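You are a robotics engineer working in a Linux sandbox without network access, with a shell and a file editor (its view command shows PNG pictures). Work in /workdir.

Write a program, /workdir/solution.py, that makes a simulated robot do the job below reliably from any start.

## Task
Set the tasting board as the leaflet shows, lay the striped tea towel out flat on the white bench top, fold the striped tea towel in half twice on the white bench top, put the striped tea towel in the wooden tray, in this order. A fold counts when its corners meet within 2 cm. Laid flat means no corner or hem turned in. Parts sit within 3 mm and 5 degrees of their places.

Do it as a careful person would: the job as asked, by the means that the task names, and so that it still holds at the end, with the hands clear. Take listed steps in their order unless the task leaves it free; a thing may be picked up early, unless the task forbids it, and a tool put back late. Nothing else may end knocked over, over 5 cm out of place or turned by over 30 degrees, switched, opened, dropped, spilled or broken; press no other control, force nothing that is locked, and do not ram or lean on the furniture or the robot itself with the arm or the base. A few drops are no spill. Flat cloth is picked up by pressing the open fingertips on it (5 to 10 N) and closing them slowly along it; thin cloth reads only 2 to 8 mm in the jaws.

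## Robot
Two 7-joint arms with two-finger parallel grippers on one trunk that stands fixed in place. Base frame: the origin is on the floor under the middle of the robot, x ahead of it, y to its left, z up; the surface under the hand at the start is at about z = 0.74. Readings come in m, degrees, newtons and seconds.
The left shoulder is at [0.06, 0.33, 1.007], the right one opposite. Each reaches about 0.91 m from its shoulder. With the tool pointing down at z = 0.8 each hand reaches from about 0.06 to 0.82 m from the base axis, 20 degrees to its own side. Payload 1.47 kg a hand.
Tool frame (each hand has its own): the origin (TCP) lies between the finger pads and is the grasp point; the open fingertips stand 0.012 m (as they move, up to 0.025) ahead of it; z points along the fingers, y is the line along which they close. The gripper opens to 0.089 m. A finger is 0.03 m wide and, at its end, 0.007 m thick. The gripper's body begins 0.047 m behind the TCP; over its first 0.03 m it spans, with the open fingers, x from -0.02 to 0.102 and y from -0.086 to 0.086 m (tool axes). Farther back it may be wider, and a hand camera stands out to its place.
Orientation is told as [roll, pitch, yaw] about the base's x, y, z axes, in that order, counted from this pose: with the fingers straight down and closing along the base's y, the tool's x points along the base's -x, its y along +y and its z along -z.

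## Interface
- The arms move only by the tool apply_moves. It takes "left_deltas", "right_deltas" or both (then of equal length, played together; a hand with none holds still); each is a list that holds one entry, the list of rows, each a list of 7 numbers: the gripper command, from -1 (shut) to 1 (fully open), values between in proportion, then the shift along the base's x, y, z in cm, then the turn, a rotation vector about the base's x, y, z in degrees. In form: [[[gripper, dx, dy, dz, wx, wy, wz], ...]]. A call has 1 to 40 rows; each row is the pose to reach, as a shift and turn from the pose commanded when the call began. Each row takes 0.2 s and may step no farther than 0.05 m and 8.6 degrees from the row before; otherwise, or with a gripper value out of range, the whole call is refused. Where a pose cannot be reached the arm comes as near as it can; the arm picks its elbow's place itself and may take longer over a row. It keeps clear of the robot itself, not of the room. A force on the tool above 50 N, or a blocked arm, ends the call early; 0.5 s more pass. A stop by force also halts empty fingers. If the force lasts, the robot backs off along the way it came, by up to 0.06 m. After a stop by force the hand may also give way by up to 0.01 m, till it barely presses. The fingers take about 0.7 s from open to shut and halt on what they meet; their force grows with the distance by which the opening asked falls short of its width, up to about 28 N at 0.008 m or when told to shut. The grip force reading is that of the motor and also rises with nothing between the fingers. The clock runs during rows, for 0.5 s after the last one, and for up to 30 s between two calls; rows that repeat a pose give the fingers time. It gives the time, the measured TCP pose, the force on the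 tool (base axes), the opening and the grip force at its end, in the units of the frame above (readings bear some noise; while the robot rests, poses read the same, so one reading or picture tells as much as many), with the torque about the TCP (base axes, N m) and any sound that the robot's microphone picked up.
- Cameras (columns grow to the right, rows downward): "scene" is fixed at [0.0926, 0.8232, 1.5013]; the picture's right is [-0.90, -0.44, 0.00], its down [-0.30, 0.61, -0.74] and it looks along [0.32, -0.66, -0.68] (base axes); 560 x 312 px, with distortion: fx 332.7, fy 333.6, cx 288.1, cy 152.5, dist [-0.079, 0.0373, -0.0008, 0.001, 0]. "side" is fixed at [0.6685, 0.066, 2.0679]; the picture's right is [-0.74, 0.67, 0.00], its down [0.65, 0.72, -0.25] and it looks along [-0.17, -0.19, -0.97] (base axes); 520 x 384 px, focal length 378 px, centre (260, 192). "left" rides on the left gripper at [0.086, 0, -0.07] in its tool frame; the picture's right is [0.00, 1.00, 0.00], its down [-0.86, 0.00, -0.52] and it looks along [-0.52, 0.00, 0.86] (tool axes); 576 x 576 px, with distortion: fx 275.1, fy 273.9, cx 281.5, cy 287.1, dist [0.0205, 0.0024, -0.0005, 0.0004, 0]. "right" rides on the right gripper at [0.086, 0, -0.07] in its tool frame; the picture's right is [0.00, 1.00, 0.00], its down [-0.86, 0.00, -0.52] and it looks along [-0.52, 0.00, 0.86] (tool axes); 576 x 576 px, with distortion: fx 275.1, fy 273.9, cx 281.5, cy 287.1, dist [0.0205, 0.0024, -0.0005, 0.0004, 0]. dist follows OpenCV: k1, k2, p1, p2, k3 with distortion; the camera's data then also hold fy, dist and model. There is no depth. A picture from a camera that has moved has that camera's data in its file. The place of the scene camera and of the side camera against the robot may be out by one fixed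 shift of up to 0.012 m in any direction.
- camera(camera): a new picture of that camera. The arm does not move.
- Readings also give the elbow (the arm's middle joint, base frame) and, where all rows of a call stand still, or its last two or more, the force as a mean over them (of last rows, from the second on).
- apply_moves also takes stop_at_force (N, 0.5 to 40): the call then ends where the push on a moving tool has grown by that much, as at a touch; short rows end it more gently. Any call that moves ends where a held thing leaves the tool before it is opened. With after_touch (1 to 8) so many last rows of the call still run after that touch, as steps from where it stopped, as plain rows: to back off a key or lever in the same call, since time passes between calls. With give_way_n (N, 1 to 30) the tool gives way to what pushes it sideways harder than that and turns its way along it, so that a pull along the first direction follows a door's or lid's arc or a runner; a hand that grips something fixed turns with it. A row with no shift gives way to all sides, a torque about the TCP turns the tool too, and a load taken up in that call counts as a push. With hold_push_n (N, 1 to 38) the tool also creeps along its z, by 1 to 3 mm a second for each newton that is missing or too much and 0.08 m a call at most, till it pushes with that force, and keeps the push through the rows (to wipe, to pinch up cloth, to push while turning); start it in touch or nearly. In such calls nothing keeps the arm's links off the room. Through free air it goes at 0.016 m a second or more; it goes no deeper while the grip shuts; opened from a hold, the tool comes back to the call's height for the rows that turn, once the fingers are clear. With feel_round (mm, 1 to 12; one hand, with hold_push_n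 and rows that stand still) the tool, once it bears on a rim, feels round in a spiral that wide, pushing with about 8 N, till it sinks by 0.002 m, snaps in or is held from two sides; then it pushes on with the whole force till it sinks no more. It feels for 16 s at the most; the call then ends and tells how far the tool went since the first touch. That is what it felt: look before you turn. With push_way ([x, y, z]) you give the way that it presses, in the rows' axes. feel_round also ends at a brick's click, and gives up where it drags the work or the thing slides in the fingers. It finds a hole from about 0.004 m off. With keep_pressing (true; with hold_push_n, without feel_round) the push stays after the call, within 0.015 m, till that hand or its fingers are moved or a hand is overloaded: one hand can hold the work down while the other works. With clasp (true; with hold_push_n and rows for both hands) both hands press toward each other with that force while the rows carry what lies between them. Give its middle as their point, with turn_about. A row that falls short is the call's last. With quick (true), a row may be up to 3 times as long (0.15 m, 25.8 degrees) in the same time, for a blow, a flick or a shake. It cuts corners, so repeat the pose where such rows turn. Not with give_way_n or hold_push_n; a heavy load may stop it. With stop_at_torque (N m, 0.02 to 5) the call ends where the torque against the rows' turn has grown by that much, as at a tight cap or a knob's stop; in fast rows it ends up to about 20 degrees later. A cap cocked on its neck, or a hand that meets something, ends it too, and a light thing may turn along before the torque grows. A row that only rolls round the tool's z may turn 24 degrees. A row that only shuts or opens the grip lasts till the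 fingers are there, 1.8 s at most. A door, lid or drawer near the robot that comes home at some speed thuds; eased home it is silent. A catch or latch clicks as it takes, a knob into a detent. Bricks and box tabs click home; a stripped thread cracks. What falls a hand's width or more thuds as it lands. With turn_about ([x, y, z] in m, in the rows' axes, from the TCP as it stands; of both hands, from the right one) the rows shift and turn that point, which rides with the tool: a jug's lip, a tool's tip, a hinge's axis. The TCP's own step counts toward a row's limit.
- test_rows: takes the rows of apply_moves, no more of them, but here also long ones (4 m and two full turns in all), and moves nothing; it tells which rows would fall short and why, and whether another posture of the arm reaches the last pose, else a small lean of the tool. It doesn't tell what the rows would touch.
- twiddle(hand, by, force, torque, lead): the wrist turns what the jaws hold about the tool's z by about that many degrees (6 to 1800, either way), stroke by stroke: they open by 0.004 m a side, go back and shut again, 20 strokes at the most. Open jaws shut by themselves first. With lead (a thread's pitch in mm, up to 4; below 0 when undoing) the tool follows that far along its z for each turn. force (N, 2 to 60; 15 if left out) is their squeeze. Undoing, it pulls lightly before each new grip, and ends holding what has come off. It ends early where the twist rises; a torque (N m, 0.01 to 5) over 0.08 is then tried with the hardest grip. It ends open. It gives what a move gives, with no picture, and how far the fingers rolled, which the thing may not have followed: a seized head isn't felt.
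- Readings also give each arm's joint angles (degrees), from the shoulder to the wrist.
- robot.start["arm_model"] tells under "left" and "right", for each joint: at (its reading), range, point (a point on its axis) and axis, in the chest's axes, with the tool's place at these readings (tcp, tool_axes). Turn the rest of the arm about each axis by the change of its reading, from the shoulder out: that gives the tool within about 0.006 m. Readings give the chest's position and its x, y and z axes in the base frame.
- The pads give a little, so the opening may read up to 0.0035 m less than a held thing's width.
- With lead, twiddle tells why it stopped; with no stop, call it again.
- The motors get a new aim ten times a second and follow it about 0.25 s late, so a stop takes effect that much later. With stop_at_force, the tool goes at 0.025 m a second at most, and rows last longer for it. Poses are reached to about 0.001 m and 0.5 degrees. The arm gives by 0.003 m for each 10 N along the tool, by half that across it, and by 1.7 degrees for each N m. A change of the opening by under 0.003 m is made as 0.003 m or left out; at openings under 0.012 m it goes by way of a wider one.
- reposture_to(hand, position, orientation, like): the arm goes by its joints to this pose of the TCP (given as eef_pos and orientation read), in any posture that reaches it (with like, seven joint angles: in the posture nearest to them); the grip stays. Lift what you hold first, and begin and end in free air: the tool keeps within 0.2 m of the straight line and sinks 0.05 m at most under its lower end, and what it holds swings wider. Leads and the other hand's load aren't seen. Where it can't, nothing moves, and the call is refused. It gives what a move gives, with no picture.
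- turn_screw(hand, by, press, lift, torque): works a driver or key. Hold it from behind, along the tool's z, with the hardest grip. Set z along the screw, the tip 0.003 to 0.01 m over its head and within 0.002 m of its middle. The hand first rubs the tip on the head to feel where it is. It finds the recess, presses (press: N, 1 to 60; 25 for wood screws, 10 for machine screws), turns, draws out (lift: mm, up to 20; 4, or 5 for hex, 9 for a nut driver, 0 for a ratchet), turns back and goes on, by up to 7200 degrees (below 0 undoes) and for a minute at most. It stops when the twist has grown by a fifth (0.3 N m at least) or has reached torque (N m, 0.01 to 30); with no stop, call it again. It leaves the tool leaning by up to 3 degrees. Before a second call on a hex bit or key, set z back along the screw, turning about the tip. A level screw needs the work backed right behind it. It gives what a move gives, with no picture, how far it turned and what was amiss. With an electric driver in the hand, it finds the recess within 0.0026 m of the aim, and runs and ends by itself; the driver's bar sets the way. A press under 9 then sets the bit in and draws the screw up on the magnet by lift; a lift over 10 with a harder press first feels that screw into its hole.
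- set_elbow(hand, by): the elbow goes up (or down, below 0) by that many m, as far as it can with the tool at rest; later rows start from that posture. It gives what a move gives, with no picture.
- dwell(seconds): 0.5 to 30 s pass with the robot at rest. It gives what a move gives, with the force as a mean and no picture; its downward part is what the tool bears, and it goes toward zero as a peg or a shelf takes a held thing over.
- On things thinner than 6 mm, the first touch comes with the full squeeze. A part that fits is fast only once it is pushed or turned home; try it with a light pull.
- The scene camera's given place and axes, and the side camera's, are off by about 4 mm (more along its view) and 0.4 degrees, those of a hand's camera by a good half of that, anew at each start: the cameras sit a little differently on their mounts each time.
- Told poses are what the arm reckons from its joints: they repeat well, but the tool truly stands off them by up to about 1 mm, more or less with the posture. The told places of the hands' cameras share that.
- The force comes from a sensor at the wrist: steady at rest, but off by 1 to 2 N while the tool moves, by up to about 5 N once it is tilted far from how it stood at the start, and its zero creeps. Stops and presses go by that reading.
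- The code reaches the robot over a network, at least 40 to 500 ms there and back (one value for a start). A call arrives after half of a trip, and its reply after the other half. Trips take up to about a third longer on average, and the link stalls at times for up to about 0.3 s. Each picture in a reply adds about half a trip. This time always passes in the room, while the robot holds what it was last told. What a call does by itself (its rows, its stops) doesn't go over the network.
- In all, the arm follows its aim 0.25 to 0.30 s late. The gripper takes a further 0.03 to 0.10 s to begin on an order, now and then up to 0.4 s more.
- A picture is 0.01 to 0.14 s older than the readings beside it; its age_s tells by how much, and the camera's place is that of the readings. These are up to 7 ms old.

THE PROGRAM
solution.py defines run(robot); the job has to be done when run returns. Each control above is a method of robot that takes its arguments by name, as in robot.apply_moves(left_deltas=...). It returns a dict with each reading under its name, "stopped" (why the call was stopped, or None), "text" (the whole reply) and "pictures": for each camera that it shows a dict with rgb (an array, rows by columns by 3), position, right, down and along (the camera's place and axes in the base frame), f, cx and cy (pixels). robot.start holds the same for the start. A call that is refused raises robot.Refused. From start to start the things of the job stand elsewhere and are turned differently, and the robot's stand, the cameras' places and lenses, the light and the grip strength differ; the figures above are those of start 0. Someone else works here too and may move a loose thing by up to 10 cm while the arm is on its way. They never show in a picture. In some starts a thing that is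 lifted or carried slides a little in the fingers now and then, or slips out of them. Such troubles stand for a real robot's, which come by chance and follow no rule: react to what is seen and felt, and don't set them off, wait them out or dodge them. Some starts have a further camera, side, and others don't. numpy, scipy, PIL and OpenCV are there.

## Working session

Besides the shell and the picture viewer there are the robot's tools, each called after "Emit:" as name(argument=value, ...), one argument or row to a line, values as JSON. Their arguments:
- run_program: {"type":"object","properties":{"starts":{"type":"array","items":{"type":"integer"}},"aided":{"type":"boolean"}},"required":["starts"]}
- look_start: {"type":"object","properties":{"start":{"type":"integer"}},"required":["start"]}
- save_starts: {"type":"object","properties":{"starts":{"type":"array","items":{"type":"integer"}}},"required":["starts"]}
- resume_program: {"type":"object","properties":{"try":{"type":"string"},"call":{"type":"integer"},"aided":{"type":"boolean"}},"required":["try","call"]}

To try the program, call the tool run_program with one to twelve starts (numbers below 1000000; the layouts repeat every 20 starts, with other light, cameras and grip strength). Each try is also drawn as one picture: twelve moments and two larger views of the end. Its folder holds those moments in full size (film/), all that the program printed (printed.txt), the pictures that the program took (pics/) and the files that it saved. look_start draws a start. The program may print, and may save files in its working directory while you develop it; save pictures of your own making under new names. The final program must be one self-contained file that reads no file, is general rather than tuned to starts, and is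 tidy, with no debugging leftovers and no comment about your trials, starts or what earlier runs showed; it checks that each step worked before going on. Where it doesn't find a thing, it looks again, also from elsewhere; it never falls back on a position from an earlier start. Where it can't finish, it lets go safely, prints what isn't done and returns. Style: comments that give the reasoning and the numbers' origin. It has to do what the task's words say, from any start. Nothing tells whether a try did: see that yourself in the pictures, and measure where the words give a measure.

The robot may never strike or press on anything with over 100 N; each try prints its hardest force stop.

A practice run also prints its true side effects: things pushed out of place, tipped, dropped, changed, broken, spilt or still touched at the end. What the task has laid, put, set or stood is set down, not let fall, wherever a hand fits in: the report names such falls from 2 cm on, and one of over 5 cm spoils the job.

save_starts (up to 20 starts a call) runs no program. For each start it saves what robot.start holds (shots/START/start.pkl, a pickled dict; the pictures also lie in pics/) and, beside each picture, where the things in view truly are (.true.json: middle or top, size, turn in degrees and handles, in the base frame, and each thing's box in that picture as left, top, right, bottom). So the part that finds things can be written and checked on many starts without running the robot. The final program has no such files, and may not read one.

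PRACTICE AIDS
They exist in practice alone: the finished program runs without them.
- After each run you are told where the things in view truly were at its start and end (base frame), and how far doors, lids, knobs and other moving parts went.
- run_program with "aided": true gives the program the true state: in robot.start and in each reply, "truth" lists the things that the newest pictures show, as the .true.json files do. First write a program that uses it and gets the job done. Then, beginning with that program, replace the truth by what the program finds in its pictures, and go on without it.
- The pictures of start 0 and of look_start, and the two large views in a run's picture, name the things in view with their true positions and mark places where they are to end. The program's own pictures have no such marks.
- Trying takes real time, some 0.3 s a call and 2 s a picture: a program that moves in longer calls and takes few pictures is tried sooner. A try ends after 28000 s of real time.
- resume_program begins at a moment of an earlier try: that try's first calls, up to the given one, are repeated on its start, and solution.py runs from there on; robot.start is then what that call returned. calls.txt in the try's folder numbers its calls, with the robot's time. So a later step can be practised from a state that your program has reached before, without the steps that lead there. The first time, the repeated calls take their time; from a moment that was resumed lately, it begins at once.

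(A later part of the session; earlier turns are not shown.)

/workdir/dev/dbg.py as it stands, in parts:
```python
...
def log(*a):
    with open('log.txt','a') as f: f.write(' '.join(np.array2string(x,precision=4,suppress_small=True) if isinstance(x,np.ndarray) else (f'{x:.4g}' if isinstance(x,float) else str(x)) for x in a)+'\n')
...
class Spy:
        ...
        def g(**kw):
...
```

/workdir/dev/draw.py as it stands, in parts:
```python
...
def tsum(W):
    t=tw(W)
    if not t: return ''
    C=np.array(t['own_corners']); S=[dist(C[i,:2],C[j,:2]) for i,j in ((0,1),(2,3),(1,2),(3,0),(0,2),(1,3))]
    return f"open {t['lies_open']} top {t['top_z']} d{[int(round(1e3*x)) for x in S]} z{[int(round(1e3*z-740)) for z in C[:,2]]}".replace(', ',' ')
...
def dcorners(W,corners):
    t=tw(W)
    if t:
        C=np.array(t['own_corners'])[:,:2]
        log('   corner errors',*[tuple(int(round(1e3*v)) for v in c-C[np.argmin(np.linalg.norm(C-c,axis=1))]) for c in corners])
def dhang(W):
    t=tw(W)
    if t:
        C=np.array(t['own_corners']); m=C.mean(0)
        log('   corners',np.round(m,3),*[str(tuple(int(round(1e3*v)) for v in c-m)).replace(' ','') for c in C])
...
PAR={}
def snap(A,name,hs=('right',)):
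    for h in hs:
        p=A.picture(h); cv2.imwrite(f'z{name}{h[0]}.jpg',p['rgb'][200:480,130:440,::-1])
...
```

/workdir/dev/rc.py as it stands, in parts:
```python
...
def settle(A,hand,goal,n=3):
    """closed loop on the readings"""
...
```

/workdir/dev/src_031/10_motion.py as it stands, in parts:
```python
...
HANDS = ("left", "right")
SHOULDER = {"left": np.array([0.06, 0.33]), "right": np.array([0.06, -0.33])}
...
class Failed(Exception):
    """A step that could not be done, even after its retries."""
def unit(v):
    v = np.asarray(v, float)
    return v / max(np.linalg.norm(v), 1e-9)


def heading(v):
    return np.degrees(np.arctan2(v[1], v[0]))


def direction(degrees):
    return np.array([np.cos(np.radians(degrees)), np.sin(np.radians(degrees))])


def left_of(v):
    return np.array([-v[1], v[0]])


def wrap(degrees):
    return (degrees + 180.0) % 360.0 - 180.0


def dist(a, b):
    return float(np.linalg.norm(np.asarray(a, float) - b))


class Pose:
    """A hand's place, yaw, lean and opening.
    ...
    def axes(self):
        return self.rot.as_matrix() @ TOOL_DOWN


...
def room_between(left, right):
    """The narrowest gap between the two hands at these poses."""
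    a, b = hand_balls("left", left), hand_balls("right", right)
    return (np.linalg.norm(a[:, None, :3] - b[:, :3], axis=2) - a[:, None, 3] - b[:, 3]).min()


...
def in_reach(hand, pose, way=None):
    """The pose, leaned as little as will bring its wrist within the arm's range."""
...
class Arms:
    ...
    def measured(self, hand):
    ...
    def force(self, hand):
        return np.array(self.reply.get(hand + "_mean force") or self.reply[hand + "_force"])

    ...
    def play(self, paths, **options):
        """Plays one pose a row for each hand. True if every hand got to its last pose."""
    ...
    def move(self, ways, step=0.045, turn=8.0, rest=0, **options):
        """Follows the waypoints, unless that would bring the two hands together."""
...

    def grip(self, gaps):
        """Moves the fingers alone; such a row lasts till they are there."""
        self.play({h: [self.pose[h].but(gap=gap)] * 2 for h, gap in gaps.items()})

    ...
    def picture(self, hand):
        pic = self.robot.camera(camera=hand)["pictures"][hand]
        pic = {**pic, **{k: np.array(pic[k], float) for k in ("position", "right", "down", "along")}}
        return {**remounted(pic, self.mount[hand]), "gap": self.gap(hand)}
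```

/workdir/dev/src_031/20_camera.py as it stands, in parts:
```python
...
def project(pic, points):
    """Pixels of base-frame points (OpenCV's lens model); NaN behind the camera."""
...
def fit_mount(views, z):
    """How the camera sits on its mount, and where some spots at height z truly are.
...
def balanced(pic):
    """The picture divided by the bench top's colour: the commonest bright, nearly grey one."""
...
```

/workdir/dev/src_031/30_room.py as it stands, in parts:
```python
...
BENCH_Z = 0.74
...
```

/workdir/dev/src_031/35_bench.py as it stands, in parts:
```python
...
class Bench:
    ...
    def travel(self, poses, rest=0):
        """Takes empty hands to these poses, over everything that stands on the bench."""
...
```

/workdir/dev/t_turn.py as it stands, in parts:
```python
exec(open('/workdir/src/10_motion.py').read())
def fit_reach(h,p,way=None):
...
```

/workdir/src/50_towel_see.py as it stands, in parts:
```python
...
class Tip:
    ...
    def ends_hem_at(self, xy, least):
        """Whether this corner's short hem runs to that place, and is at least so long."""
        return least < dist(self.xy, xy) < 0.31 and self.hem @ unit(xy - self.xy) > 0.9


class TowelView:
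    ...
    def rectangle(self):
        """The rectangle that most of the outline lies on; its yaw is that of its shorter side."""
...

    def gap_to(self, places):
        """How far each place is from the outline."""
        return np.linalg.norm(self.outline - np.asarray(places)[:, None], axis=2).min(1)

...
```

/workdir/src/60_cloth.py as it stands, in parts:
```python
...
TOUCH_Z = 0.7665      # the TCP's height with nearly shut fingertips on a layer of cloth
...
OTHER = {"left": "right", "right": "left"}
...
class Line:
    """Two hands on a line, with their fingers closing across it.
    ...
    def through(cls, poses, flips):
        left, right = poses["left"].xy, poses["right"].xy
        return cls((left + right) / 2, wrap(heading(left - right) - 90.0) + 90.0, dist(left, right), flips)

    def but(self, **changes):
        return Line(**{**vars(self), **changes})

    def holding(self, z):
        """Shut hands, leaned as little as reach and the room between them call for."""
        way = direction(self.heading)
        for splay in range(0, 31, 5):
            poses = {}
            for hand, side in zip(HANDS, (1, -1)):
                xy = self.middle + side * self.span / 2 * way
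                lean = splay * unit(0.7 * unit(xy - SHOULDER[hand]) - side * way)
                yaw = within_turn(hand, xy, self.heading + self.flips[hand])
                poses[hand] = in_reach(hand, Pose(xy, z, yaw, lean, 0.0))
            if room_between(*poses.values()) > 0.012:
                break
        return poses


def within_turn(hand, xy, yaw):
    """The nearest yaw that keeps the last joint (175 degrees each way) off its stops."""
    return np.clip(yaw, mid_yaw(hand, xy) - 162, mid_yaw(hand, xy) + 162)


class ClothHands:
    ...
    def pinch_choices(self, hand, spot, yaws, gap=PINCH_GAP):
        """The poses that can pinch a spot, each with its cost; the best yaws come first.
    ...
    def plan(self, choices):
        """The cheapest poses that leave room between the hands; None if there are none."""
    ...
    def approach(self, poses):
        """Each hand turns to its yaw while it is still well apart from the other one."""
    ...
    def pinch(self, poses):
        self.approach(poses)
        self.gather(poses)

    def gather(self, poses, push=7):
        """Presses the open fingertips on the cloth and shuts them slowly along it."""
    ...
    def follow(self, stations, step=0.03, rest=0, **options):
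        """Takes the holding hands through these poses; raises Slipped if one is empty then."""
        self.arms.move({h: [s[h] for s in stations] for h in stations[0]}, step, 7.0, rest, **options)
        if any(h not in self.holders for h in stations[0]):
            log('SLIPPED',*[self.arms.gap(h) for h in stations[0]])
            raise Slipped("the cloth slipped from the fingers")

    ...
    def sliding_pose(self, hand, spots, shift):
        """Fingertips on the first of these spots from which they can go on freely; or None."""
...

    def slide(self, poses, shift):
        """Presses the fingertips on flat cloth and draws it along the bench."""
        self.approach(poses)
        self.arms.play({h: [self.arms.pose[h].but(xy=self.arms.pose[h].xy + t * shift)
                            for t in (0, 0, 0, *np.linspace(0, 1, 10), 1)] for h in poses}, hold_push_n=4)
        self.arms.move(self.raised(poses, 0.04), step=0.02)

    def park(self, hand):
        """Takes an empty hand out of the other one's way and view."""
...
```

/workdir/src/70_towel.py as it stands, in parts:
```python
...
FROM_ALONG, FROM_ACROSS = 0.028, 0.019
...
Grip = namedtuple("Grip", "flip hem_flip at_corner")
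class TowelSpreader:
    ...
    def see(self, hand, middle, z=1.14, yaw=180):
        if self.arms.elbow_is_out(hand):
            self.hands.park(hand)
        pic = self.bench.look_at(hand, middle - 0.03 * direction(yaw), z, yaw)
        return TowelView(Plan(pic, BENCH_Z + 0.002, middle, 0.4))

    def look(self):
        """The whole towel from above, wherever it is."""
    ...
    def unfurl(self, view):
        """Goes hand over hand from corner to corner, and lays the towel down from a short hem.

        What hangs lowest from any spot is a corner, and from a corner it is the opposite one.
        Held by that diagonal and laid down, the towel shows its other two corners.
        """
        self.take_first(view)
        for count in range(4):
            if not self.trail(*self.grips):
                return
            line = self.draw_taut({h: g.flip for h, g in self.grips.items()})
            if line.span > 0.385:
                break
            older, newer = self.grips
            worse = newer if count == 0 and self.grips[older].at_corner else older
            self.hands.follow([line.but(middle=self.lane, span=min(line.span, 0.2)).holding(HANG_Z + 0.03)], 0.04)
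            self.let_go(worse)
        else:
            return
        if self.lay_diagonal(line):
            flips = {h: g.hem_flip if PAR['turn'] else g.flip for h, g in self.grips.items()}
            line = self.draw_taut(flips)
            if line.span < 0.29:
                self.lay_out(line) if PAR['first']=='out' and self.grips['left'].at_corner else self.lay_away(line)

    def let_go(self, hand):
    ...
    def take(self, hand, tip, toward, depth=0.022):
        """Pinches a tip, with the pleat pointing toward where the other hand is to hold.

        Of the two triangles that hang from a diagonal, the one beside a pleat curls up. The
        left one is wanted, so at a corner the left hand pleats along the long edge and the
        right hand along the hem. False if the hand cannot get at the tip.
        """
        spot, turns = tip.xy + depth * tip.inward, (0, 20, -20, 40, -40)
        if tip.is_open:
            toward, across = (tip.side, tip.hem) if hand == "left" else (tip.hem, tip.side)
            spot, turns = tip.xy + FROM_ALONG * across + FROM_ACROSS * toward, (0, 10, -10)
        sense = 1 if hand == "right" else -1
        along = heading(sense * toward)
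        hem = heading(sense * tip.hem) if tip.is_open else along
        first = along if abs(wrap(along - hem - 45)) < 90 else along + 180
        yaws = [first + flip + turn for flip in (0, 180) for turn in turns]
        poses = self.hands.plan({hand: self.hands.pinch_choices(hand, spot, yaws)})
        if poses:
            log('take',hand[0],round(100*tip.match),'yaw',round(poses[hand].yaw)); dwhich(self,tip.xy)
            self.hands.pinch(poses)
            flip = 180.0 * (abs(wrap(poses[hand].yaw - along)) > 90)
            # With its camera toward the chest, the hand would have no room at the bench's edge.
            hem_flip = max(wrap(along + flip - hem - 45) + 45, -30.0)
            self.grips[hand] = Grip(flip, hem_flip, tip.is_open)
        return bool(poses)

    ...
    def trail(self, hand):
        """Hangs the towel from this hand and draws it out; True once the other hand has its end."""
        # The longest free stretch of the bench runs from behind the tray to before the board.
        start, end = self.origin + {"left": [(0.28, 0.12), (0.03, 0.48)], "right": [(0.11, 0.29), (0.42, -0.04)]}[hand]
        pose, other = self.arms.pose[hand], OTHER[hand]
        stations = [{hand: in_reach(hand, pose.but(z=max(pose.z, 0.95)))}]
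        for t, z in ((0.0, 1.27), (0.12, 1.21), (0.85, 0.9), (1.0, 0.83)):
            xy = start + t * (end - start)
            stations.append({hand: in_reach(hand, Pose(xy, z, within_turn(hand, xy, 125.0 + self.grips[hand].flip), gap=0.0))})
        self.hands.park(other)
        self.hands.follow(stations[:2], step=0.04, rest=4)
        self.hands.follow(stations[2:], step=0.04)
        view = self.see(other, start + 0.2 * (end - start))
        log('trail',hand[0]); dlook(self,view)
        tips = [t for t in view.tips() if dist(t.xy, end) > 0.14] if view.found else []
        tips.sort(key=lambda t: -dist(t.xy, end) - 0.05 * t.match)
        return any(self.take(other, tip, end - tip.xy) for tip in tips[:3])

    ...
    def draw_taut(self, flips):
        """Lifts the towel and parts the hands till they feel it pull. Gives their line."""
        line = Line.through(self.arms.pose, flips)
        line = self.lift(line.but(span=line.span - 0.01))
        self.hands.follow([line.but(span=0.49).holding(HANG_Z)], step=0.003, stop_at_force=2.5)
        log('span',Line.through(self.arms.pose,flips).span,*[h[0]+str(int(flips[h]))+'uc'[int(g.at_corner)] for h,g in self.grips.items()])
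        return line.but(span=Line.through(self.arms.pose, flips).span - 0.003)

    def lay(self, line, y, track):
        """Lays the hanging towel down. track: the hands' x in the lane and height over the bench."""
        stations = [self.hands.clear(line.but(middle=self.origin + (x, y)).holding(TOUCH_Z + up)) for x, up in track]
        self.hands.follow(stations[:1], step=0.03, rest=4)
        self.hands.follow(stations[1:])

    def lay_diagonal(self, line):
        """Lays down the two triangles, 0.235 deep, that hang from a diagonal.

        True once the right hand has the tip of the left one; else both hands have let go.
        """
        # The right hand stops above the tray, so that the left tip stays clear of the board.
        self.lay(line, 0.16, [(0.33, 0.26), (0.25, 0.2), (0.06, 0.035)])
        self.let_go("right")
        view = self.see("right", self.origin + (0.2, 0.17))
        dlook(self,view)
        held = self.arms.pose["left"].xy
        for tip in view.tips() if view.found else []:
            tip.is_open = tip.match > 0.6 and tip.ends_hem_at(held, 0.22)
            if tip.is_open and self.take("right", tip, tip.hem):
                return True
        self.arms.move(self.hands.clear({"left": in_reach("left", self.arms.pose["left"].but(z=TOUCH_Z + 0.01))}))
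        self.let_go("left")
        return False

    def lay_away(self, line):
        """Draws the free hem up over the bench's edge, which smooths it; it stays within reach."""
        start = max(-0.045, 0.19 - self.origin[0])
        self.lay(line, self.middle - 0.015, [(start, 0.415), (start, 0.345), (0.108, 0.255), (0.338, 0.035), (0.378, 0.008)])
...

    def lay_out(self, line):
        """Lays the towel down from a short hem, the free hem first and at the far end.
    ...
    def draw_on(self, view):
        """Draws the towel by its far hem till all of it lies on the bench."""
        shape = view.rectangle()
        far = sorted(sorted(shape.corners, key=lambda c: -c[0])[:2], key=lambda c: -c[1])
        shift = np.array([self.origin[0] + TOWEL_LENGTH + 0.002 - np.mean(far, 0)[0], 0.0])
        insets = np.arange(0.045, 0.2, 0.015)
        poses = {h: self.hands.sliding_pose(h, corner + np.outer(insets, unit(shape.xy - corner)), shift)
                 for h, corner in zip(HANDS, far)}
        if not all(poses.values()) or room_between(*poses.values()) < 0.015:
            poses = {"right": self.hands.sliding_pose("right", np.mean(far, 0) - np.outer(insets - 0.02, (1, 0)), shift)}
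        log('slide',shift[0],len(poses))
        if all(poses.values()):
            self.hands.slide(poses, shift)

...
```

```bash
cd /workdir && grep -A22 "hold_push_n': 7" runs/048_start8/log.txt | sed 's/J\[[^]]*\]//g' | cut -c1-200; cat src/20_camera.py | sed -n 1,135p; grep -n "def \|^class " src/30_room.py
```

```text
  #25 552.9s/94 apply {'hold_push_n': 7} l n12 [0.5504, -0.0587, 0.7655] [0.4, -0.2, -119.8] F[-1.1, 0.7, 6.4] g0.0032/3.7  r n12 [0.449, -0.2348, 0.7666] [-0.2, -0.4, 60.4] F[-0.7, -0.4, 8.2] g0.0035
pinched 0.0032 0.0035
  #26 camera left
  #27 556.3s/111 apply  l n10 [0.5469, -0.055, 0.909] [-0.3, 0.2, -119.9] F[-1.5, -0.3, -1.2] g0.0029/3.0  r n10 [0.4447, -0.2354, 0.9117] [0.1, 0.5, 60.5] F[0.0, 0.4, -0.2] g0.0035/21.0  
LOOK up (-31,-17,22) (19,-14,17) (3,-14,12) (-5,-13,11) all 50 0.0029 0.0035
  #28 camera left
  #29 560.5s/129 apply  l n14 [0.3363, -0.0644, 0.9013] [-0.1, 0.2, -90.2] F[-1.11, 0.4, -1.1] g0.0029/2.8  r n14 [0.3346, -0.2699, 0.898] [0.2, 0.6, 89.9] F[-0.08, -0.13, -0.24] g0.0035/21.3  
LOOK shallow hang (-30,-10,15) (27,-10,10) (8,-7,5) (1,-6,5) all 57 0.0029 0.0035
  #30 563.8s/144 apply  l n12 [0.4871, -0.0645, 0.8667] [-0.1, 0.3, -90.2] F[-1.2, 0.4, -1.0] g0.0029/2.9  r n12 [0.4846, -0.2704, 0.8639] [0.2, 0.6, 89.8] F[-0.5, 0.2, -0.1] g0.0035/20.8  
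LOOK   brushed (-70,-4,11) (-51,-5,1) (-61,-8,1) (-67,-5,4) all 21 0.0029 0.0035
  #31 567.5s/160 apply  l n10 [0.6111, -0.0648, 0.7729] [-0.1, 0.3, -89.8] F[-1.1, 0.7, -0.7] g0.0029/3.5  r n10 [0.6096, -0.2702, 0.7697] [0.2, 0.6, 89.9] F[-0.1, 0.2, 1.6] g0.0035/21.0  
LOOK   laid (-133,-6,13) (-121,-6,1) (-127,-8,1) (-133,-7,7) all 16 0.0029 0.0035
  #32 camera left
  #33 571.0s/181 apply  l n10 [0.5355, -0.0649, 0.9165] [-0.1, 0.3, -89.9] F[-1.0, 0.4, -1.0] g0.0029/2.5  r n10 [0.5339, -0.2704, 0.9125] [0.2, 0.6, 89.9] F[0.0, 0.2, -0.3] g0.0035/21.1  
  #34 574.3s/198 apply  l n12 [0.3761, -0.0669, 0.9429] [-0.2, 12.3, -90.0] F[-1.16, 0.3, -1.12] g0.0029/3.1  r n12 [0.3769, -0.268, 0.9011] [0.1, -12.3, 89.9] F[-0.54, 0.14, -0.46] g0.0035/21.3  
LOOK tilt hang (-35,16,62) (24,15,51) (0,22,47) (-6,22,47) all 60 0.0029 0.0035
  #35 577.0s/213 apply  l n9 [0.4769, -0.067, 0.8934] [-0.1, 12.3, -89.9] F[-1.1, 0.3, -1.2] g0.0029/2.6  r n9 [0.4764, -0.2679, 0.8508] [0.1, -12.3, 89.9] F[-0.8, -0.3, -0.5] g0.0035/20.7  
LOOK   brushed (-53,17,22) (-14,22,3) (-26,23,2) (-33,24,5) all 43 0.0029 0.0035
  #36 580.3s/225 apply  l n12 [0.6115, -0.0646, 0.7729] [-0.2, 0.0, -90.0] F[-0.9, 0.6, -0.8] g0.0029/3.2  r n12 [0.6114, -0.27, 0.7736] [-0.3, -0.3, 90.0] F[-0.5, -0.1, 0.1] g0.0035/20.6  
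LOOK   laid (-131,-9,12) (-121,-8,1) (-128,-10,1) (-133,-11,7) all 14 0.0029 0.0035
  #37 camera left
  #38 583.9s/242 apply  l n10 [0.5358, -0.0644, 0.9166] [-0.1, 0.3, -90.0] F[-0.9, 0.4, -1.1] g0.0029/2.9  r n10 [0.5369, -0.2697, 0.9171] [0.0, -0.2, 90.0] F[-0.6, -0.4, -0.1] g0.0035/20.7  
  #39 587.4s/254 apply  l n13 [0.3489, -0.0647, 0.9078] [-30.2, 0.1, -90.0] F[-0.55, -0.03, -1.1] g0.0029/3.3  r n13 [0.3494, -0.2701, 0.9087] [30.0, -0.1, 90.0] F[0.14, 0.04, -0.64] g0.0035/20.8  


# ---------------------------------------------------------------------------- pictures

def project(pic, points):
    """Pixels of base-frame points (OpenCV's lens model); NaN behind the camera."""
    d = np.asarray(points, float) - pic["position"]
    depth = d @ pic["along"]
    depth = np.where(depth > 1e-3, depth, np.nan)
    x, y = (d @ pic["right"]) / depth, (d @ pic["down"]) / depth
    if pic.get("dist") is not None:
        k1, k2, p1, p2, k3 = pic["dist"]
        r2 = x * x + y * y
        gain = 1 + r2 * (k1 + r2 * (k2 + r2 * k3))
        x, y = (x * gain + 2 * p1 * x * y + p2 * (r2 + 2 * x * x),
                y * gain + p1 * (r2 + 2 * y * y) + 2 * p2 * x * y)
    return np.stack([pic["cx"] + pic["f"] * x, pic["cy"] + pic.get("fy", pic["f"]) * y], -1)


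def camera_axes(pic):
    return np.column_stack([pic["right"], pic["down"], pic["along"]])


def remounted(pic, mount):
    """The picture with its camera shifted (m) and turned (rad) by mount, in its own axes."""
    right, down, along = (camera_axes(pic) @ Rotation.from_rotvec(mount[3:]).as_matrix()).T
    return {**pic, "position": pic["position"] + camera_axes(pic) @ mount[:3],
            "right": right, "down": down, "along": along}


def fit_mount(views, z):
    """How the camera sits on its mount, and where some spots at height z truly are.

    Each view is a picture and where it puts the spots; the right mount makes the views agree.
    """
    def places(mount):
        for pic, spots in views:
            true = remounted(pic, mount)
            rays = np.column_stack([spots, np.full(len(spots), z)]) - pic["position"]
            rays = rays @ camera_axes(pic) @ camera_axes(true).T
            yield true["position"][:2] + rays[:, :2] * (z - true["position"][2]) / rays[:, 2:]

    def disagreement(mount):
        seen = np.array(list(places(mount)))
        # Spots are good to 0.4 mm; the mount is said to be off by 2.5 mm and 0.25 degrees.
        return np.concatenate([(seen - seen.mean(0)).ravel() / 0.0004,
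                               mount[:3] / 0.0025, mount[3:] / np.radians(0.25)])

    mount = least_squares(disagreement, np.zeros(6), x_scale=0.002, loss="soft_l1").x
    return mount, np.mean(list(places(mount)), 0)


def unobstructed(pic, uv):
    """Pixels of a hand camera that its fingers, what they hold and the gripper leave free."""
    u, v = uv[..., 0], uv[..., 1]
    if pic["gap"] > 0.08:
        free = (v < 330) | ((u > 192) & (u < 374) & (v < 495))
    else:
        free = v < 296
    return free & (u > 1) & (u < 574) & (v > 1)


class Plan:
    """A hand camera's picture redrawn as seen from straight above, true to scale at height z.

    Rows run along x and columns along y. The colours are divided by the bench top's, which
    takes out the light and the colour cast.
    """

    def __init__(self, pic, z, centre=None, reach=0.45, cell=0.001):
        if centre is None:
            centre = pic["position"][:2] + 0.12 * unit(pic["along"][:2])
        self.pic, self.z, self.cell = pic, z, cell
        self.low = np.asarray(centre, float) - reach
        xs, ys = (np.arange(a, a + 2 * r, cell) for a, r in zip(self.low, np.broadcast_to(reach, 2)))
        self.xy = np.stack(np.meshgrid(xs, ys, indexing="ij"), -1)
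        uv = project(pic, np.dstack([self.xy, np.full(self.xy.shape[:2], z)]))
        uv = np.nan_to_num(uv, nan=-9.0).astype(np.float32)
        self.seen = unobstructed(pic, uv)
        self.colour = cv2.remap(balanced(pic), uv[..., 0], uv[..., 1], cv2.INTER_LINEAR,
                                borderMode=cv2.BORDER_REPLICATE)

    def sample(self, image, xy):
        """The image's values at base-frame places, from the nearest cell."""
        index = np.rint((np.asarray(xy) - self.low) / self.cell).astype(int)
        return image[np.clip(index[..., 0], 0, image.shape[0] - 1),
                     np.clip(index[..., 1], 0, image.shape[1] - 1)]

    def disc(self, diameter):
        size = 2 * int(diameter / self.cell / 2) + 1
        return cv2.getStructuringElement(cv2.MORPH_ELLIPSE, (size, size))

    def closed(self, mask, diameter):
        return cv2.morphologyEx(mask.astype(np.uint8), cv2.MORPH_CLOSE, self.disc(diameter)) > 0

    def opened(self, mask, diameter):
        return cv2.morphologyEx(mask.astype(np.uint8), cv2.MORPH_OPEN, self.disc(diameter)) > 0

    def outlines(self, mask):
        """Each blob's outline in base-frame metres, the largest blob first."""
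        found, _ = cv2.findContours(mask.astype(np.uint8), cv2.RETR_EXTERNAL, cv2.CHAIN_APPROX_NONE)
        found = sorted(found, key=cv2.contourArea, reverse=True)
        return [self.low + self.cell * c[:, 0, ::-1] for c in found]

    def filled(self, outline):
        mask = np.zeros(self.seen.shape, np.uint8)
        cells = np.rint((outline - self.low) / self.cell).astype(np.int32)[:, ::-1]
        return cv2.fillPoly(mask, [np.ascontiguousarray(cells)], 1) > 0

    def shows_all(self, outline):
        """Whether the picture shows some 5 mm all round this outline."""
        round_it = outline[:, None] + 0.005 * np.array([[1, 0], [-1, 0], [0, 1], [0, -1]])
        inside = (round_it > self.low).all() and (round_it < self.xy[-1, -1]).all()
        return bool(inside and self.sample(self.seen, round_it).all())


def balanced(pic):
    """The picture divided by the bench top's colour: the commonest bright, nearly grey one."""
    if "balanced" not in pic:
        rgb = pic["rgb"].astype(np.float32) + 1.0
        pixels = rgb[:296:3, ::3].reshape(-1, 3)
        tint = pixels[:, 2] / pixels[:, 0]
        grey = pixels[(tint > 0.62) & (tint < 1.25)]
        grey = grey if len(grey) > 500 else pixels
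        bright = grey[grey.sum(1) >= np.percentile(grey.sum(1), 55)]
        pic["balanced"] = rgb / np.median(bright, axis=0)
    return pic["balanced"]


def area_of(outline):
    return cv2.contourArea(outline.astype(np.float32))
13:class Block:
16:    def __init__(self, xy, top, size=(0.0, 0.0), yaw=0.0, radius=0.0):
21:    def round_outline(cls, outline, top):
28:    def axes(self):
32:    def corners(self):
35:    def beside(self, xy):
41:    def clearance(self, points):
45:def dark_wood(plan):
50:def find_board(pic):
60:def find_tray(pic):
75:def find_front_edge(pic, tray):
86:def find_leaflet(pic, board):
112:def channel(colour, green):
118:def pixel_size(pic, xy, z):
122:def fit_ring(pic, kind, xy, z):
145:def looks_like(plan, kind, xy):
147:    def colour(out):
162:def find_rings(pic, kind, foot_z, centre=None, reach=0.45):
194:def green_patches(pic):
200:def find_tipped_bowl(pic, patch):
```

```bash
cd /workdir && rm -rf dev/src_032 && cp -r src dev/src_032 && python3 - <<'E'
import re
p='src/10_motion.py'; s=open(p).read()
s=s.replace('''    def grip(self, gaps):
''','''    def settle(self, poses):
        """Brings hands in free air to within 0.3 mm of these poses' heights.

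        After a press, the robot's aim lies a few millimetres beyond the pose that it told.
        """
        for _ in range(3):
            self.move(poses, rest=2)
            self.pose.update({h: self.pose[h].but(z=self.measured(h).z) for h in poses})
            if all(abs(self.pose[h].z - p.z) < 0.0003 for h, p in poses.items()):
                break

    def grip(self, gaps):
''')
open(p,'w').write(s)

p='src/60_cloth.py'; s=open(p).read()
s=s.replace('''    def slide(self, poses, shift):
        """Presses the fingertips on flat cloth and draws it along the bench."""
        self.approach(poses)
        self.arms.play({h: [self.arms.pose[h].but(xy=self.arms.pose[h].xy + t * shift)
''','''    def slide(self, poses, shifts):
        """Presses the fingertips on flat cloth and draws it along the bench."""
        self.approach(poses)
        self.arms.play({h: [self.arms.pose[h].but(xy=self.arms.pose[h].xy + t * shifts[h])
''')
s=s.replace('''    def holding(self, z):
        """Shut hands, leaned as little as reach and the room between them call for."""
        way = direction(self.heading)
        for splay in range(0, 31, 5):
            poses = {}
            for hand, side in zip(HANDS, (1, -1)):
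                xy = self.middle + side * self.span / 2 * way
                lean = splay * unit(0.7 * unit(xy - SHOULDER[hand]) - side * way)
                yaw = within_turn(hand, xy, self.heading + self.flips[hand])
                poses[hand] = in_reach(hand, Pose(xy, z, yaw, lean, 0.0))
''','''    def holding(self, z, tilt=0.0):
        """Shut hands, leaned as little as reach and the room between them call for.

        The tilt, in degrees, raises the line's left end.
        """
        way = direction(self.heading)
        level, rise = self.span / 2 * direction(tilt)
        for splay in range(0, 31, 5):
            poses = {}
            for hand, side in zip(HANDS, (1, -1)):
                xy = self.middle + side * level * way
                lean = tilt * way + splay * unit(0.7 * unit(xy - SHOULDER[hand]) - side * way)
                yaw = within_turn(hand, xy, self.heading + self.flips[hand])
                poses[hand] = in_reach(hand, Pose(xy, z + side * rise, yaw, lean, 0.0))
''')
open(p,'w').write(s)

p='src/70_towel.py'; s=open(p).read()
s=s.replace('''            if line.span > 0.385:
                break
''','''            # Between the grips at two corners, a long edge measures 0.35 and the diagonal 0.43.
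            if line.span > (0.335 if all(g.at_corner for g in self.grips.values()) else 0.385):
                break
''')
s=s.replace('''            flips = {h: g.hem_flip if PAR['turn'] else g.flip for h, g in self.grips.items()}
            line = self.draw_taut(flips)
            if line.span < 0.29:
                self.lay_out(line) if PAR['first']=='out' and self.grips['left'].at_corner else self.lay_away(line)
''','''            line = self.draw_taut({h: g.hem_flip for h, g in self.grips.items()})
            if line.span < 0.29 and all(g.at_corner for g in self.grips.values()):
                self.lay_out(line)
            elif line.span < 0.29:
                self.lay_away(line)
''')
s=s.replace('''            self.grips[hand] = Grip(flip, hem_flip, tip.is_open)
''','''            # What passed for a corner may be a fold's end; its pleat is then 3.6 mm or more.
            self.grips[hand] = Grip(flip, hem_flip, tip.is_open and self.arms.gap(hand) < 0.0042)
''')
s=s.replace('''        tips.sort(key=lambda t: -dist(t.xy, end) - 0.05 * t.match)
''','''        tips.sort(key=lambda t: -dist(t.xy, end) - 0.05 * t.match - 0.07 * (t.match > 0.86))
''')
s=s.replace("step=0.003, stop_at_force=2.5)","step=0.003, stop_at_force=PAR['taut'])")
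s=s.replace('''        self.lay(line, 0.16, [(0.33, 0.26), (0.25, 0.2), (0.06, 0.035)])
''','''        deeper = 0.0 if line.span > 0.385 else 0.05
        self.lay(line, 0.16, [(0.33 + deeper, 0.26 + deeper), (0.25 + deeper, 0.2 + deeper), (0.06, 0.035)])
''')
s=s.replace('''        for tip in view.tips() if view.found else []:
            tip.is_open = tip.match > 0.6 and tip.ends_hem_at(held, 0.22)
            if tip.is_open and self.take("right", tip, tip.hem):
                return True
''','''        tips = view.tips() if view.found else []
        for tip in tips:
            tip.is_open = tip.match > 0.6 and tip.ends_hem_at(held, 0.185)
            if tip.is_open and self.take("right", tip, tip.hem):
                return True
        # A tip that has curled up is known by its place, if the left hand has a true corner.
        tips = [t for t in tips if 0.19 < dist(t.xy, held) < 0.28 and -50 < heading(t.xy - held) < -5]
        for tip in sorted(tips, key=lambda t: -t.xy[0])[:1] if self.grips["left"].at_corner else []:
            log('by place')
            if self.take("right", tip, unit(held - tip.xy)):
                return True
''')
s=s.replace("self.hands.slide(poses, shift)","self.hands.slide(poses, dict.fromkeys(poses, shift))")
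open(p,'w').write(s)
E
cat > src/80_fold.py <<'E'


# ---------------------------------------------------------------------------- folding the towel

HALF_FINGER = 0.015


class TowelFolder:
    """Each fold is made by pinching both ends of the crease and lifting: the halves fall together."""

    def __init__(self, spreader):
        self.spreader, self.bench = spreader, spreader.bench
        self.arms, self.hands = spreader.arms, spreader.hands

    def corners_in(self, view):
        """Near right, far right, far left, near left."""
        shape = view.rectangle()
        return np.array(sorted(shape.corners, key=lambda c: heading(c - shape.xy)))

    def calibrate(self, middle):
        """Sees the flat towel from three sides; that tells how the right camera sits."""
        self.arms.mount["right"] = np.zeros(6)
        views = [self.spreader.see("right", middle, z, yaw) for yaw, z in ((90, 1.13), (180, 1.08), (270, 1.13))]
        self.arms.mount["right"], corners = fit_mount([(v.plan.pic, v.quadrangle()) for v in views], BENCH_Z + 0.002)
        log('mount',self.arms.mount['right']); dcorners(self,corners)
        return corners

    def square_up(self, corners):
        """Hanging by one diagonal leaves the weave askew; a pull on the other one rights it."""
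        for _ in range(3):
            short, long = sorted((corners[0::2], corners[1::2]), key=lambda ends: dist(*ends))
            lack = dist(*long) - dist(*short)
            log('LOOK lack',lack,tsum(self.spreader))
            if lack < 0.005:
                break
            ends = dict(zip(HANDS, sorted(short, key=lambda c: -c[1])))
            out = {h: unit(ends[h] - ends[OTHER[h]]) for h in HANDS}
            shifts = {h: PAR['pull'] * lack / 2 * out[h] for h in HANDS}
            insets = np.arange(0.045, 0.15, 0.015)
            poses = {h: self.hands.sliding_pose(h, ends[h] - np.outer(insets, out[h]), shifts[h]) for h in HANDS}
            if not all(poses.values()) or room_between(*poses.values()) < 0.015:
                break
            self.hands.slide(poses, shifts)
            corners = self.spreader.look().quadrangle()
        return corners

    def plan_line(self, line):
        way = direction(line.heading)
        spots = dict(zip(HANDS, (line.middle + line.span / 2 * way, line.middle - line.span / 2 * way)))
        poses = self.hands.plan({h: self.hands.pinch_choices(h, xy, [line.heading + line.flips[h]], 0.05)
                                 for h, xy in spots.items()})
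        if not poses:
            raise Failed("the towel's middle is out of reach")
        return poses

    def lay_folded(self, line, end, way, track):
        """Lays down what hangs by its crease, drawing it this way till the hands are at the end.

        track: how far before the end the hands are, how high over the bench, and their tilt.
        """
        stations = [line.but(middle=end - back * way).holding(TOUCH_Z + up, tilt) for back, up, tilt in track]
        self.hands.follow(stations[:1], step=0.025)
        self.arms.settle(stations[0]); dhang(self)
        self.hands.follow(stations[1:], step=0.017, rest=1); dhang(self)
        self.tip_over(HANDS, way, 0.025)

    def tip_over(self, hands, way, by):
        """Lets go of an upright crease so that it falls forward."""
        self.arms.grip({h: 0.02 for h in hands})
        poses = {h: self.arms.pose[h].but(xy=self.arms.pose[h].xy + by * way) for h in hands}
        self.arms.move({h: [in_reach(h, p.but(z=p.z + up)) for up in (0.02, 0.07)] for h, p in poses.items()}, step=0.015)

    def fold_first(self, corners):
        near_right, far_right, far_left, near_left = corners
        left, right = (near_left + far_left) / 2, (near_right + far_right) / 2
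        line = Line((left + right) / 2, heading(left - right), dist(left, right) - 2 * FROM_ACROSS, dict.fromkeys(HANDS, 0.0))
        self.hands.pinch(self.plan_line(line))
        self.hands.follow([line.holding(0.82), line.holding(0.985)], step=0.025, rest=1)
        way = direction(240.0)
        self.lay_folded(line.but(heading=150.0), self.spreader.origin + (0.18, 0.21) + 0.085 * way, way,
                        ((0.24, 0.2, 0), (0.18, 0.155, 0), (0.048, 0.035, 0), (0.013, 0.006, 0), (0.0, 0.006, 0)))

    def hem_edge(self, hem, out):
        """Where the left camera, from close by, sees the cloth end near this spot of a hem."""
        pic = self.arms.picture("left")
        steps, aside = np.arange(-0.03, 0.02, 0.00025), np.arange(-0.02, 0.02, 0.0005)
        places = hem + steps[:, None, None] * out + aside[:, None] * left_of(out)
        uv = project(pic, np.dstack([places, np.full(places.shape[:2], BENCH_Z + 0.002)])).astype(np.float32)
        colour = cv2.remap(balanced(pic), uv[..., 0], uv[..., 1], cv2.INTER_LINEAR)
        cv2.imwrite(f'ze{self.arms.robot.n}.jpg',cv2.resize(np.clip(colour[::-1,:,::-1]*220,0,255).astype(np.uint8),None,fx=2,fy=1))
        blue = colour[..., 2] > 1.45 * colour[..., 0]
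        blue = blue[:, blue[:40].mean(0) > 0.9]
        if not blue.size:
            raise Failed("the hem was not found")
        e=steps[::-1][np.argmax(blue[::-1], 0)]; log('edge',np.percentile(1e3*e,(10,50,90)))
        return hem + np.median(steps[::-1][np.argmax(blue[::-1], 0)]) * out

    def bare_lower_hem(self, hem, out, pose):
        """Pushes the upper hem's middle back. Gives the left hand's pose for a pinch of the lower one."""
        self.hands.park("right")
        self.bench.travel({"left": pose.but(xy=hem - 0.075 * out, z=0.86, lean=(0, 0))}, rest=2)
        hem = self.hem_edge(hem, out)
        before = pose.but(xy=hem + (HALF_FINGER + 0.006) * out)
        self.arms.move({"left": [before.but(z=0.82), before.but(z=before.z + 0.001)]}, step=0.025, rest=1)
        self.arms.play({"left": [self.arms.pose["left"]] * 10}, hold_push_n=2)
        touch = self.arms.pose["left"].z; log('touch',touch,self.arms.force('left'),pose.lean)
        self.arms.move({"left": before.but(z=touch + 0.008)})
        for up in PAR['ups']:
            self.arms.settle({"left": before.but(z=touch + up)})
            before = self.arms.pose["left"]
            self.arms.move({"left": [before.but(xy=hem), before.but(xy=hem), before]}, step=0.007, rest=1)
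        big(self.arms,'a')
        hem = self.hem_edge(hem, out)
        return before.but(xy=hem + (HALF_FINGER - PAR['ov']) * out)

    def fold_second(self, shape):
        out = shape.axes[0] * np.sign(shape.axes[0, 0])
        line = Line(shape.xy, heading(out), shape.size[0] + 0.01, {"left": 180.0, "right": 0.0})
        poses = self.plan_line(line)
        poses["left"] = self.bare_lower_hem(shape.xy + shape.size[0] / 2 * out, out, poses["left"])
        poses["right"] = poses["right"].but(xy=shape.xy - (shape.size[0] / 2 + HALF_FINGER - 0.013) * out)
        self.arms.move({"left": poses["left"]}, step=0.006)
        self.hands.approach({"right": poses["right"]})
        self.hands.gather(poses); big(self.arms,'c')
        line = Line.through(poses, line.flips)
        self.hands.follow([line.holding(0.82), line.holding(0.92)], step=0.02, rest=1); dhang(self); snap(self.arms,'d',('left',))
        way = direction(-30.0)
        self.lay_folded(line.but(heading=60.0), self.spreader.origin + (0.27, 0.14), way,
                        ((0.26, 0.155, 10), (0.145, 0.105, 10), (0.05, 0.03, 0), (0.025, 0.006, 0), (0.0, 0.006, 0)))
        return way

    def carry(self, shape, way):
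        """Takes the folded towel by its crease, which lies this way, and draws it into the tray."""
        out = shape.axes[0] * np.sign(shape.axes[0] @ way)
        crease = shape.xy + shape.size[0] / 2 * out
        gap, inside = PAR['gap3'], PAR['inside']
        yaw = heading(out) - 90.0
        pose = self.hands.plan({"right": self.hands.pinch_choices("right", crease + (gap / 2 - inside) * out, [yaw], gap)})["right"]
        # The outer fingertip is on the bench, the inner one on four layers.
        pose = pose.but(lean=pose.lean - PAR['roll'] * out)
        self.hands.approach({"right": pose.but(z=pose.z + 0.002)}); snap(self.arms,'over')
        p = self.arms.pose["right"]
        shares = (1, 1, 1, 1, 1, 0.88, 0.76, 0.64, 0.52, 0.4, 0.25, 0, 0, 0)
        self.arms.play({"right": [p.but(gap=gap * s, xy=p.xy - (1 - s) * gap / 2 * out + (0.0002 * (k % 2) * (k > 3), 0)) for k, s in enumerate(shares)]}, hold_push_n=PAR['push3'])
        log('pinched',self.arms.gap('right')); snap(self.arms,'spine'); dhang(self)
        pose = self.arms.pose["right"].but(lean=(0, 0))
        tray = self.bench.tray
        across = tray.axes[0] * -np.sign(tray.axes[0, 1])
        yaw = pose.yaw + wrap(heading(across) - heading(out))
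        end = tray.xy + 0.066 * across
        at = lambda back, up: {"right": in_reach("right", Pose(end - back * across, TOUCH_Z + up, yaw, gap=0.0))}
        up = PAR['high']
        self.hands.follow([{"right": in_reach("right", pose.but(xy=pose.xy - 0.015 * out, z=TOUCH_Z + 0.06))},
                           {"right": in_reach("right", pose.but(xy=pose.xy - (0.05 if up>0.12 else 0.03) * out, z=TOUCH_Z + up))}, at(0.25, up)], step=0.02)
        self.arms.settle(at(0.25, min(up,0.135))); dhang(self); snap(self.arms,'carry')
        self.hands.follow([at(0.16, min(up,0.125)), at(0.11, 0.085), at(0.04, 0.035), at(0.012, 0.012), at(0.0, 0.012)], step=0.017, rest=1); dhang(self)
        self.tip_over(["right"], across, 0.012)
E
python3 - <<'E'
p='/workdir/src/50_towel_see.py'; s=open(p).read()
s=s.replace('''    def gap_to(self, places):
''','''    def quadrangle(self):
        """Where lines along the four sides meet: near right, far right, far left, near left."""
        shape = self.rectangle()
        corners = np.array(sorted(shape.corners, key=lambda c: heading(c - shape.xy)))
        sides = []
        for start, end in zip(corners, np.roll(corners, -1, 0)):
            way = unit(end - start)
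            along, aside = ((self.outline - start) @ np.column_stack([way, left_of(way)])).T
            near = (abs(aside) < 0.015) & (along > 0.02) & (along < dist(start, end) - 0.02)
            # White stripes end at a hem unseen, which dents it: the outer part is what counts.
            for _ in range(2):
                fit = np.polyfit(along[near], aside[near], 1)
                near &= aside < np.polyval(fit, along) + 0.0005
            normal = left_of(way) - fit[0] * way
            sides.append((normal, normal @ start + fit[1]))
        return np.array([np.linalg.solve([a[0], b[0]], [a[1], b[1]])
                         for a, b in zip(sides[-1:] + sides, sides)])

    def gap_to(self, places):
''')
open(p,'w').write(s)
E
cat >> dev/draw.py <<'E'
def big(A,name,hand='left'):
    p=A.picture(hand); cv2.imwrite(f'z{name}{hand[0]}.jpg',cv2.resize(p['rgb'][270:420,170:400,::-1],None,fx=2,fy=2,interpolation=cv2.INTER_CUBIC))
E
cat dev/ld.py; sed -n 13,44p src/30_room.py; cat dev/mock.py | head -80
```

```text
import pickle,glob,json,cv2,numpy as np,os,re
def load_run(run):
    """list of (n,cam,pic,meta) in order"""
    out=[]
    pk=sorted(glob.glob(run+'/c[0-9]*_*.pkl'),key=lambda f:int(re.findall(r'/c(\d+)_',f)[0]))
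    pics=sorted([f for f in glob.glob(run+'/pics/*.png') if not os.path.basename(f).startswith('000_')],key=lambda f:int(os.path.basename(f).split('_')[0]))
    J=[(f,json.load(open(f[:-4]+'.json'))) for f in pics]; j=0
    for f in pk:
        d=pickle.load(open(f,'rb')); cam=f[:-4].split('_')[-1]; p=d['pic']
        while j<len(J) and not (J[j][0].endswith(cam+'.png') and np.allclose(J[j][1]['position'],p['position'],atol=2e-4)): j+=1
        if j==len(J): break
        p['gap']=d['r'].get(cam+'_finger_gap',0.089)
        for k in ('position','right','down','along'): p[k]=np.array(p[k],float)
        p['rgb']=cv2.imread(J[j][0])[...,::-1].copy(); j+=1
        out.append((int(re.findall(r'/c(\d+)_',f)[0]),cam,p,d))
    return out

def load_src(G):
    exec(''.join(open(f).read() for f in sorted(glob.glob('/workdir/src/[1-8]*.py'))),G)
class Block:
    """An upright obstacle: a rectangle, grown by a radius, up to a height."""

    def __init__(self, xy, top, size=(0.0, 0.0), yaw=0.0, radius=0.0):
        self.xy, self.size = np.array(xy, float), np.array(size, float)
        self.top, self.yaw, self.radius = top, yaw, radius

    @classmethod
    def round_outline(cls, outline, top):
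        """The smallest block round an outline; its yaw is that of its shorter side."""
        xy, size, yaw = cv2.minAreaRect((1000 * outline).astype(np.float32))
        yaw += 90.0 if size[0] > size[1] else 0.0
        return cls(np.array(xy) / 1000, top, np.sort(size) / 1000, (yaw + 90.0) % 180.0 - 90.0)

    @property
    def axes(self):
        return np.array([direction(self.yaw), direction(self.yaw + 90.0)])

    @property
    def corners(self):
        return self.xy + (np.array([(-1, -1), (1, -1), (1, 1), (-1, 1)]) * self.size / 2) @ self.axes

    def beside(self, xy):
        """Level distance of places from the block; below zero inside it."""
        out = np.abs((np.asarray(xy)[..., :2] - self.xy) @ self.axes.T) - self.size / 2
        return (np.linalg.norm(np.maximum(out, 0), axis=-1) + np.minimum(out.max(-1), 0)
                - self.radius)

    def clearance(self, points):
        return np.maximum(self.beside(points), points[..., 2] - self.top).min()


import sys,traceback; sys.path.insert(0,'/workdir/dev')
from ld import *
G={'log':lambda *a:None,'dlook':lambda *a:None,'dwhich':lambda *a:None,'near':lambda *a:None,'dhang':lambda *a:None,'dcorners':lambda *a:None,'snap':lambda *a:None,'PAR':dict(rounds=2,tmax=700,flat=0.011,first=os.environ.get('FIRST','away'),turn=1,gap1=0.05,gap2=0.058,off2=0.0058,push2=7,up=0.03,gapl=0.07,lmode='press',low=0.007,open=0.035,gap3=0.07,inside=0.035,roll=6,push3=5,high=0.06,lean=25)}
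load_src(G); globals().update({k:v for k,v in G.items() if k[0]!='_'})
class Mock:
    def __init__(s,pics,rng):
        s.pics,s.rng=pics,rng; s.A=None; s.n=0
        s.P={'left':Pose((0.5,0.2),0.85,130),'right':Pose((0.43,-0.42),1.08,270)}; s.start=s.rep(None)
    def rep(s,stopped):
        r={'stopped':stopped,'text':'','clock':0}
        for h,p in s.P.items():
            r[h+'_eef_pos']=list(p.pos); r[h+'_orientation']=list(p.rot.as_euler('xyz',degrees=True)); r[h+'_force']=[0,0,0]
            r[h+'_finger_gap']=p.gap if p.gap>0 else s.rng.choice([0.0025,0.0],p=[1,0] if len(sys.argv)>3 else [.985,.015]); r[h+'_joint angles']=[0]*6+[(p.yaw-mid_yaw(h,p.xy))*(1 if h=='left' else -1)]
        return r
    def camera(s,camera): return {'pictures':{camera:s.pics[s.rng.integers(len(s.pics))]}}
    def apply_moves(s,**kw):
        s.n+=1; k=-1; stopped=None
        for h in s.paths:
            R=np.array([[0]*7]+kw[h+'_deltas'][0]); rot=Rotation.from_rotvec(R[:,4:],degrees=True)
            if np.linalg.norm(np.diff(R[:,1:4],axis=0),axis=1).max()>5 or np.degrees((rot[1:]*rot[:-1].inv()).magnitude().max())>8.6: raise RuntimeError('refused')
        if 'stop_at_force' in kw and len(s.paths)==2:
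            want=s.rng.choice([0.26,0.26,0.35,0.46]); sp=[dist(a.xy,b.xy) for a,b in zip(*s.paths.values())]; k=int(np.argmin(np.abs(np.array(sp)-want))); stopped='f'
        for h,p in s.paths.items():
            s.P[h]=p[k]
            for q in p[:k if k>0 else None]:
                if abs(q.yaw-mid_yaw(h,q.xy))>172: s.warn('yaw '+h)
                if stretch(h,q)>0.645: s.warn('far '+h)
                if stretch(h,q)<0.11: s.warn('near '+h)
            if s.B.clearance(np.vstack([hand_points(q) for q in p]))<0: s.warn('hit '+h+str(np.argmin([b.clearance(np.vstack([hand_points(q) for q in p])) for b in s.B.blocks()])))
        return s.rep(stopped)
    def warn(s,w):
        f=[x.name for x in traceback.extract_stack() if x.filename=='<string>']; W[(w,'/'.join(f[2:6]))]=W.get((w,'/'.join(f[2:6])),0)+1
W={}
def make(run,rng,pics):
    M=Mock(pics,rng); A=Arms(M); B=Bench(A); M.B=B
    rows=A._rows
    def spy(paths): M.paths=paths; return rows(paths)
    A._rows=spy
    tray,board,B.edge,leaf,parts,A.mount=pickle.load(open(run+'/bench.pkl','rb'))
    blk=lambda d:Block(d['xy'],d['top'],d['size'],d['yaw'],d['radius'])
    B.tray,B.board,B.leaflet=blk(tray),blk(board),[blk(d) for d in leaf]
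    B.parts=[Part({k.name:k for k in (CUP,LID,BOWL)}[n],xy,z) for n,xy,z in parts]
    return B
def hemlay(B):
    W=TowelSpreader(B); W.hands.park('left'); W.see('right',W.lane); W.grips={}
    for fl in (0.,180.):
        W.hands.park('right'); assert W.take('left',Tip(W.origin+(0.05,0.33),direction(-45),0.9,direction(0) if fl else direction(-90),direction(-90) if fl else direction(0)),None); W.hands.park('right')
        W.trail('left') if 0 else None
        assert W.take('right',Tip(W.origin+(0.3,0.05),direction(135),0.3),direction(135))
        line=W.lift(Line.through(W.arms.pose,{h:g.flip for h,g in W.grips.items()})).but(span=0.44); W.hands.follow([line.holding(HANG_Z)])
        W.lay(line,0.16,[(0.33,0.26),(0.25,0.2),(0.06,0.035)]); W.let_go('right'); W.see('right',W.origin+(0.2,0.17))
        assert W.take('right',Tip(W.origin+(0.28,0.23),direction(180),0.9,direction(233),direction(143)),None)
        line=W.lift(Line.through(W.arms.pose,{h:g.hem_flip for h,g in W.grips.items()})).but(span=0.23)
        W.lay_away(line) if PAR['first']=='away' else (W.lay(line,W.middle,[(0.43, 0.385), (0.32, 0.325), (0.03, 0.04), (-0.035, 0.02)]),W.hands.release(HANDS))
        W.bench.rise(HANDS); W.hands.park('left'); W.see('right',W.lane); W.grips={}
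def folds(B):
    W=TowelSpreader(B); F=TowelFolder(W); W.hands.park('left'); W.see('right',W.lane)
    C=np.array(sorted(Block(W.lane,0,(0.395,0.294)).corners,key=lambda c:heading(c-W.lane)))
    W.draw_on(type('V',(),{'rectangle':lambda s:Block(W.lane-(0.04,0),0,(0.294,0.31),90)})()); W.bench.rise(HANDS); W.hands.park('left'); W.see('right',W.lane)
    F.fold_first(C); W.bench.rise(HANDS); W.hands.park('left'); W.see('right',W.lane)
    way=F.fold_second(Block(W.origin+(0.18,0.21),0,(0.197,0.294),60)); W.bench.rise(HANDS); W.hands.park('left'); W.see('right',W.lane)
    F.carry(Block(W.origin+(0.19,0.17),0,(0.147,0.197),heading(way)),way)
if __name__=='__main__':
  for run in sorted(glob.glob('runs/'+sys.argv[1]+'*')):
    if not os.path.exists(run+'/bench.pkl'): continue
    pics=[p for n,c,p,d in load_run(run) if c=='right'][1:]
    for seed in range(int(sys.argv[2])):
        B=make(run,np.random.default_rng(seed),pics)
        try: eval(sys.argv[3] if len(sys.argv)>3 else 'TowelSpreader(B).spread_out()')
        except Failed as e:
            if 'lie flat' not in str(e): print(run,seed,e,'/'.join(x.name for x in traceback.extract_tb(e.__traceback__)[1:]))
        except Exception: print(run,seed,traceback.format_exc()[-900:])
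  print(W)
```

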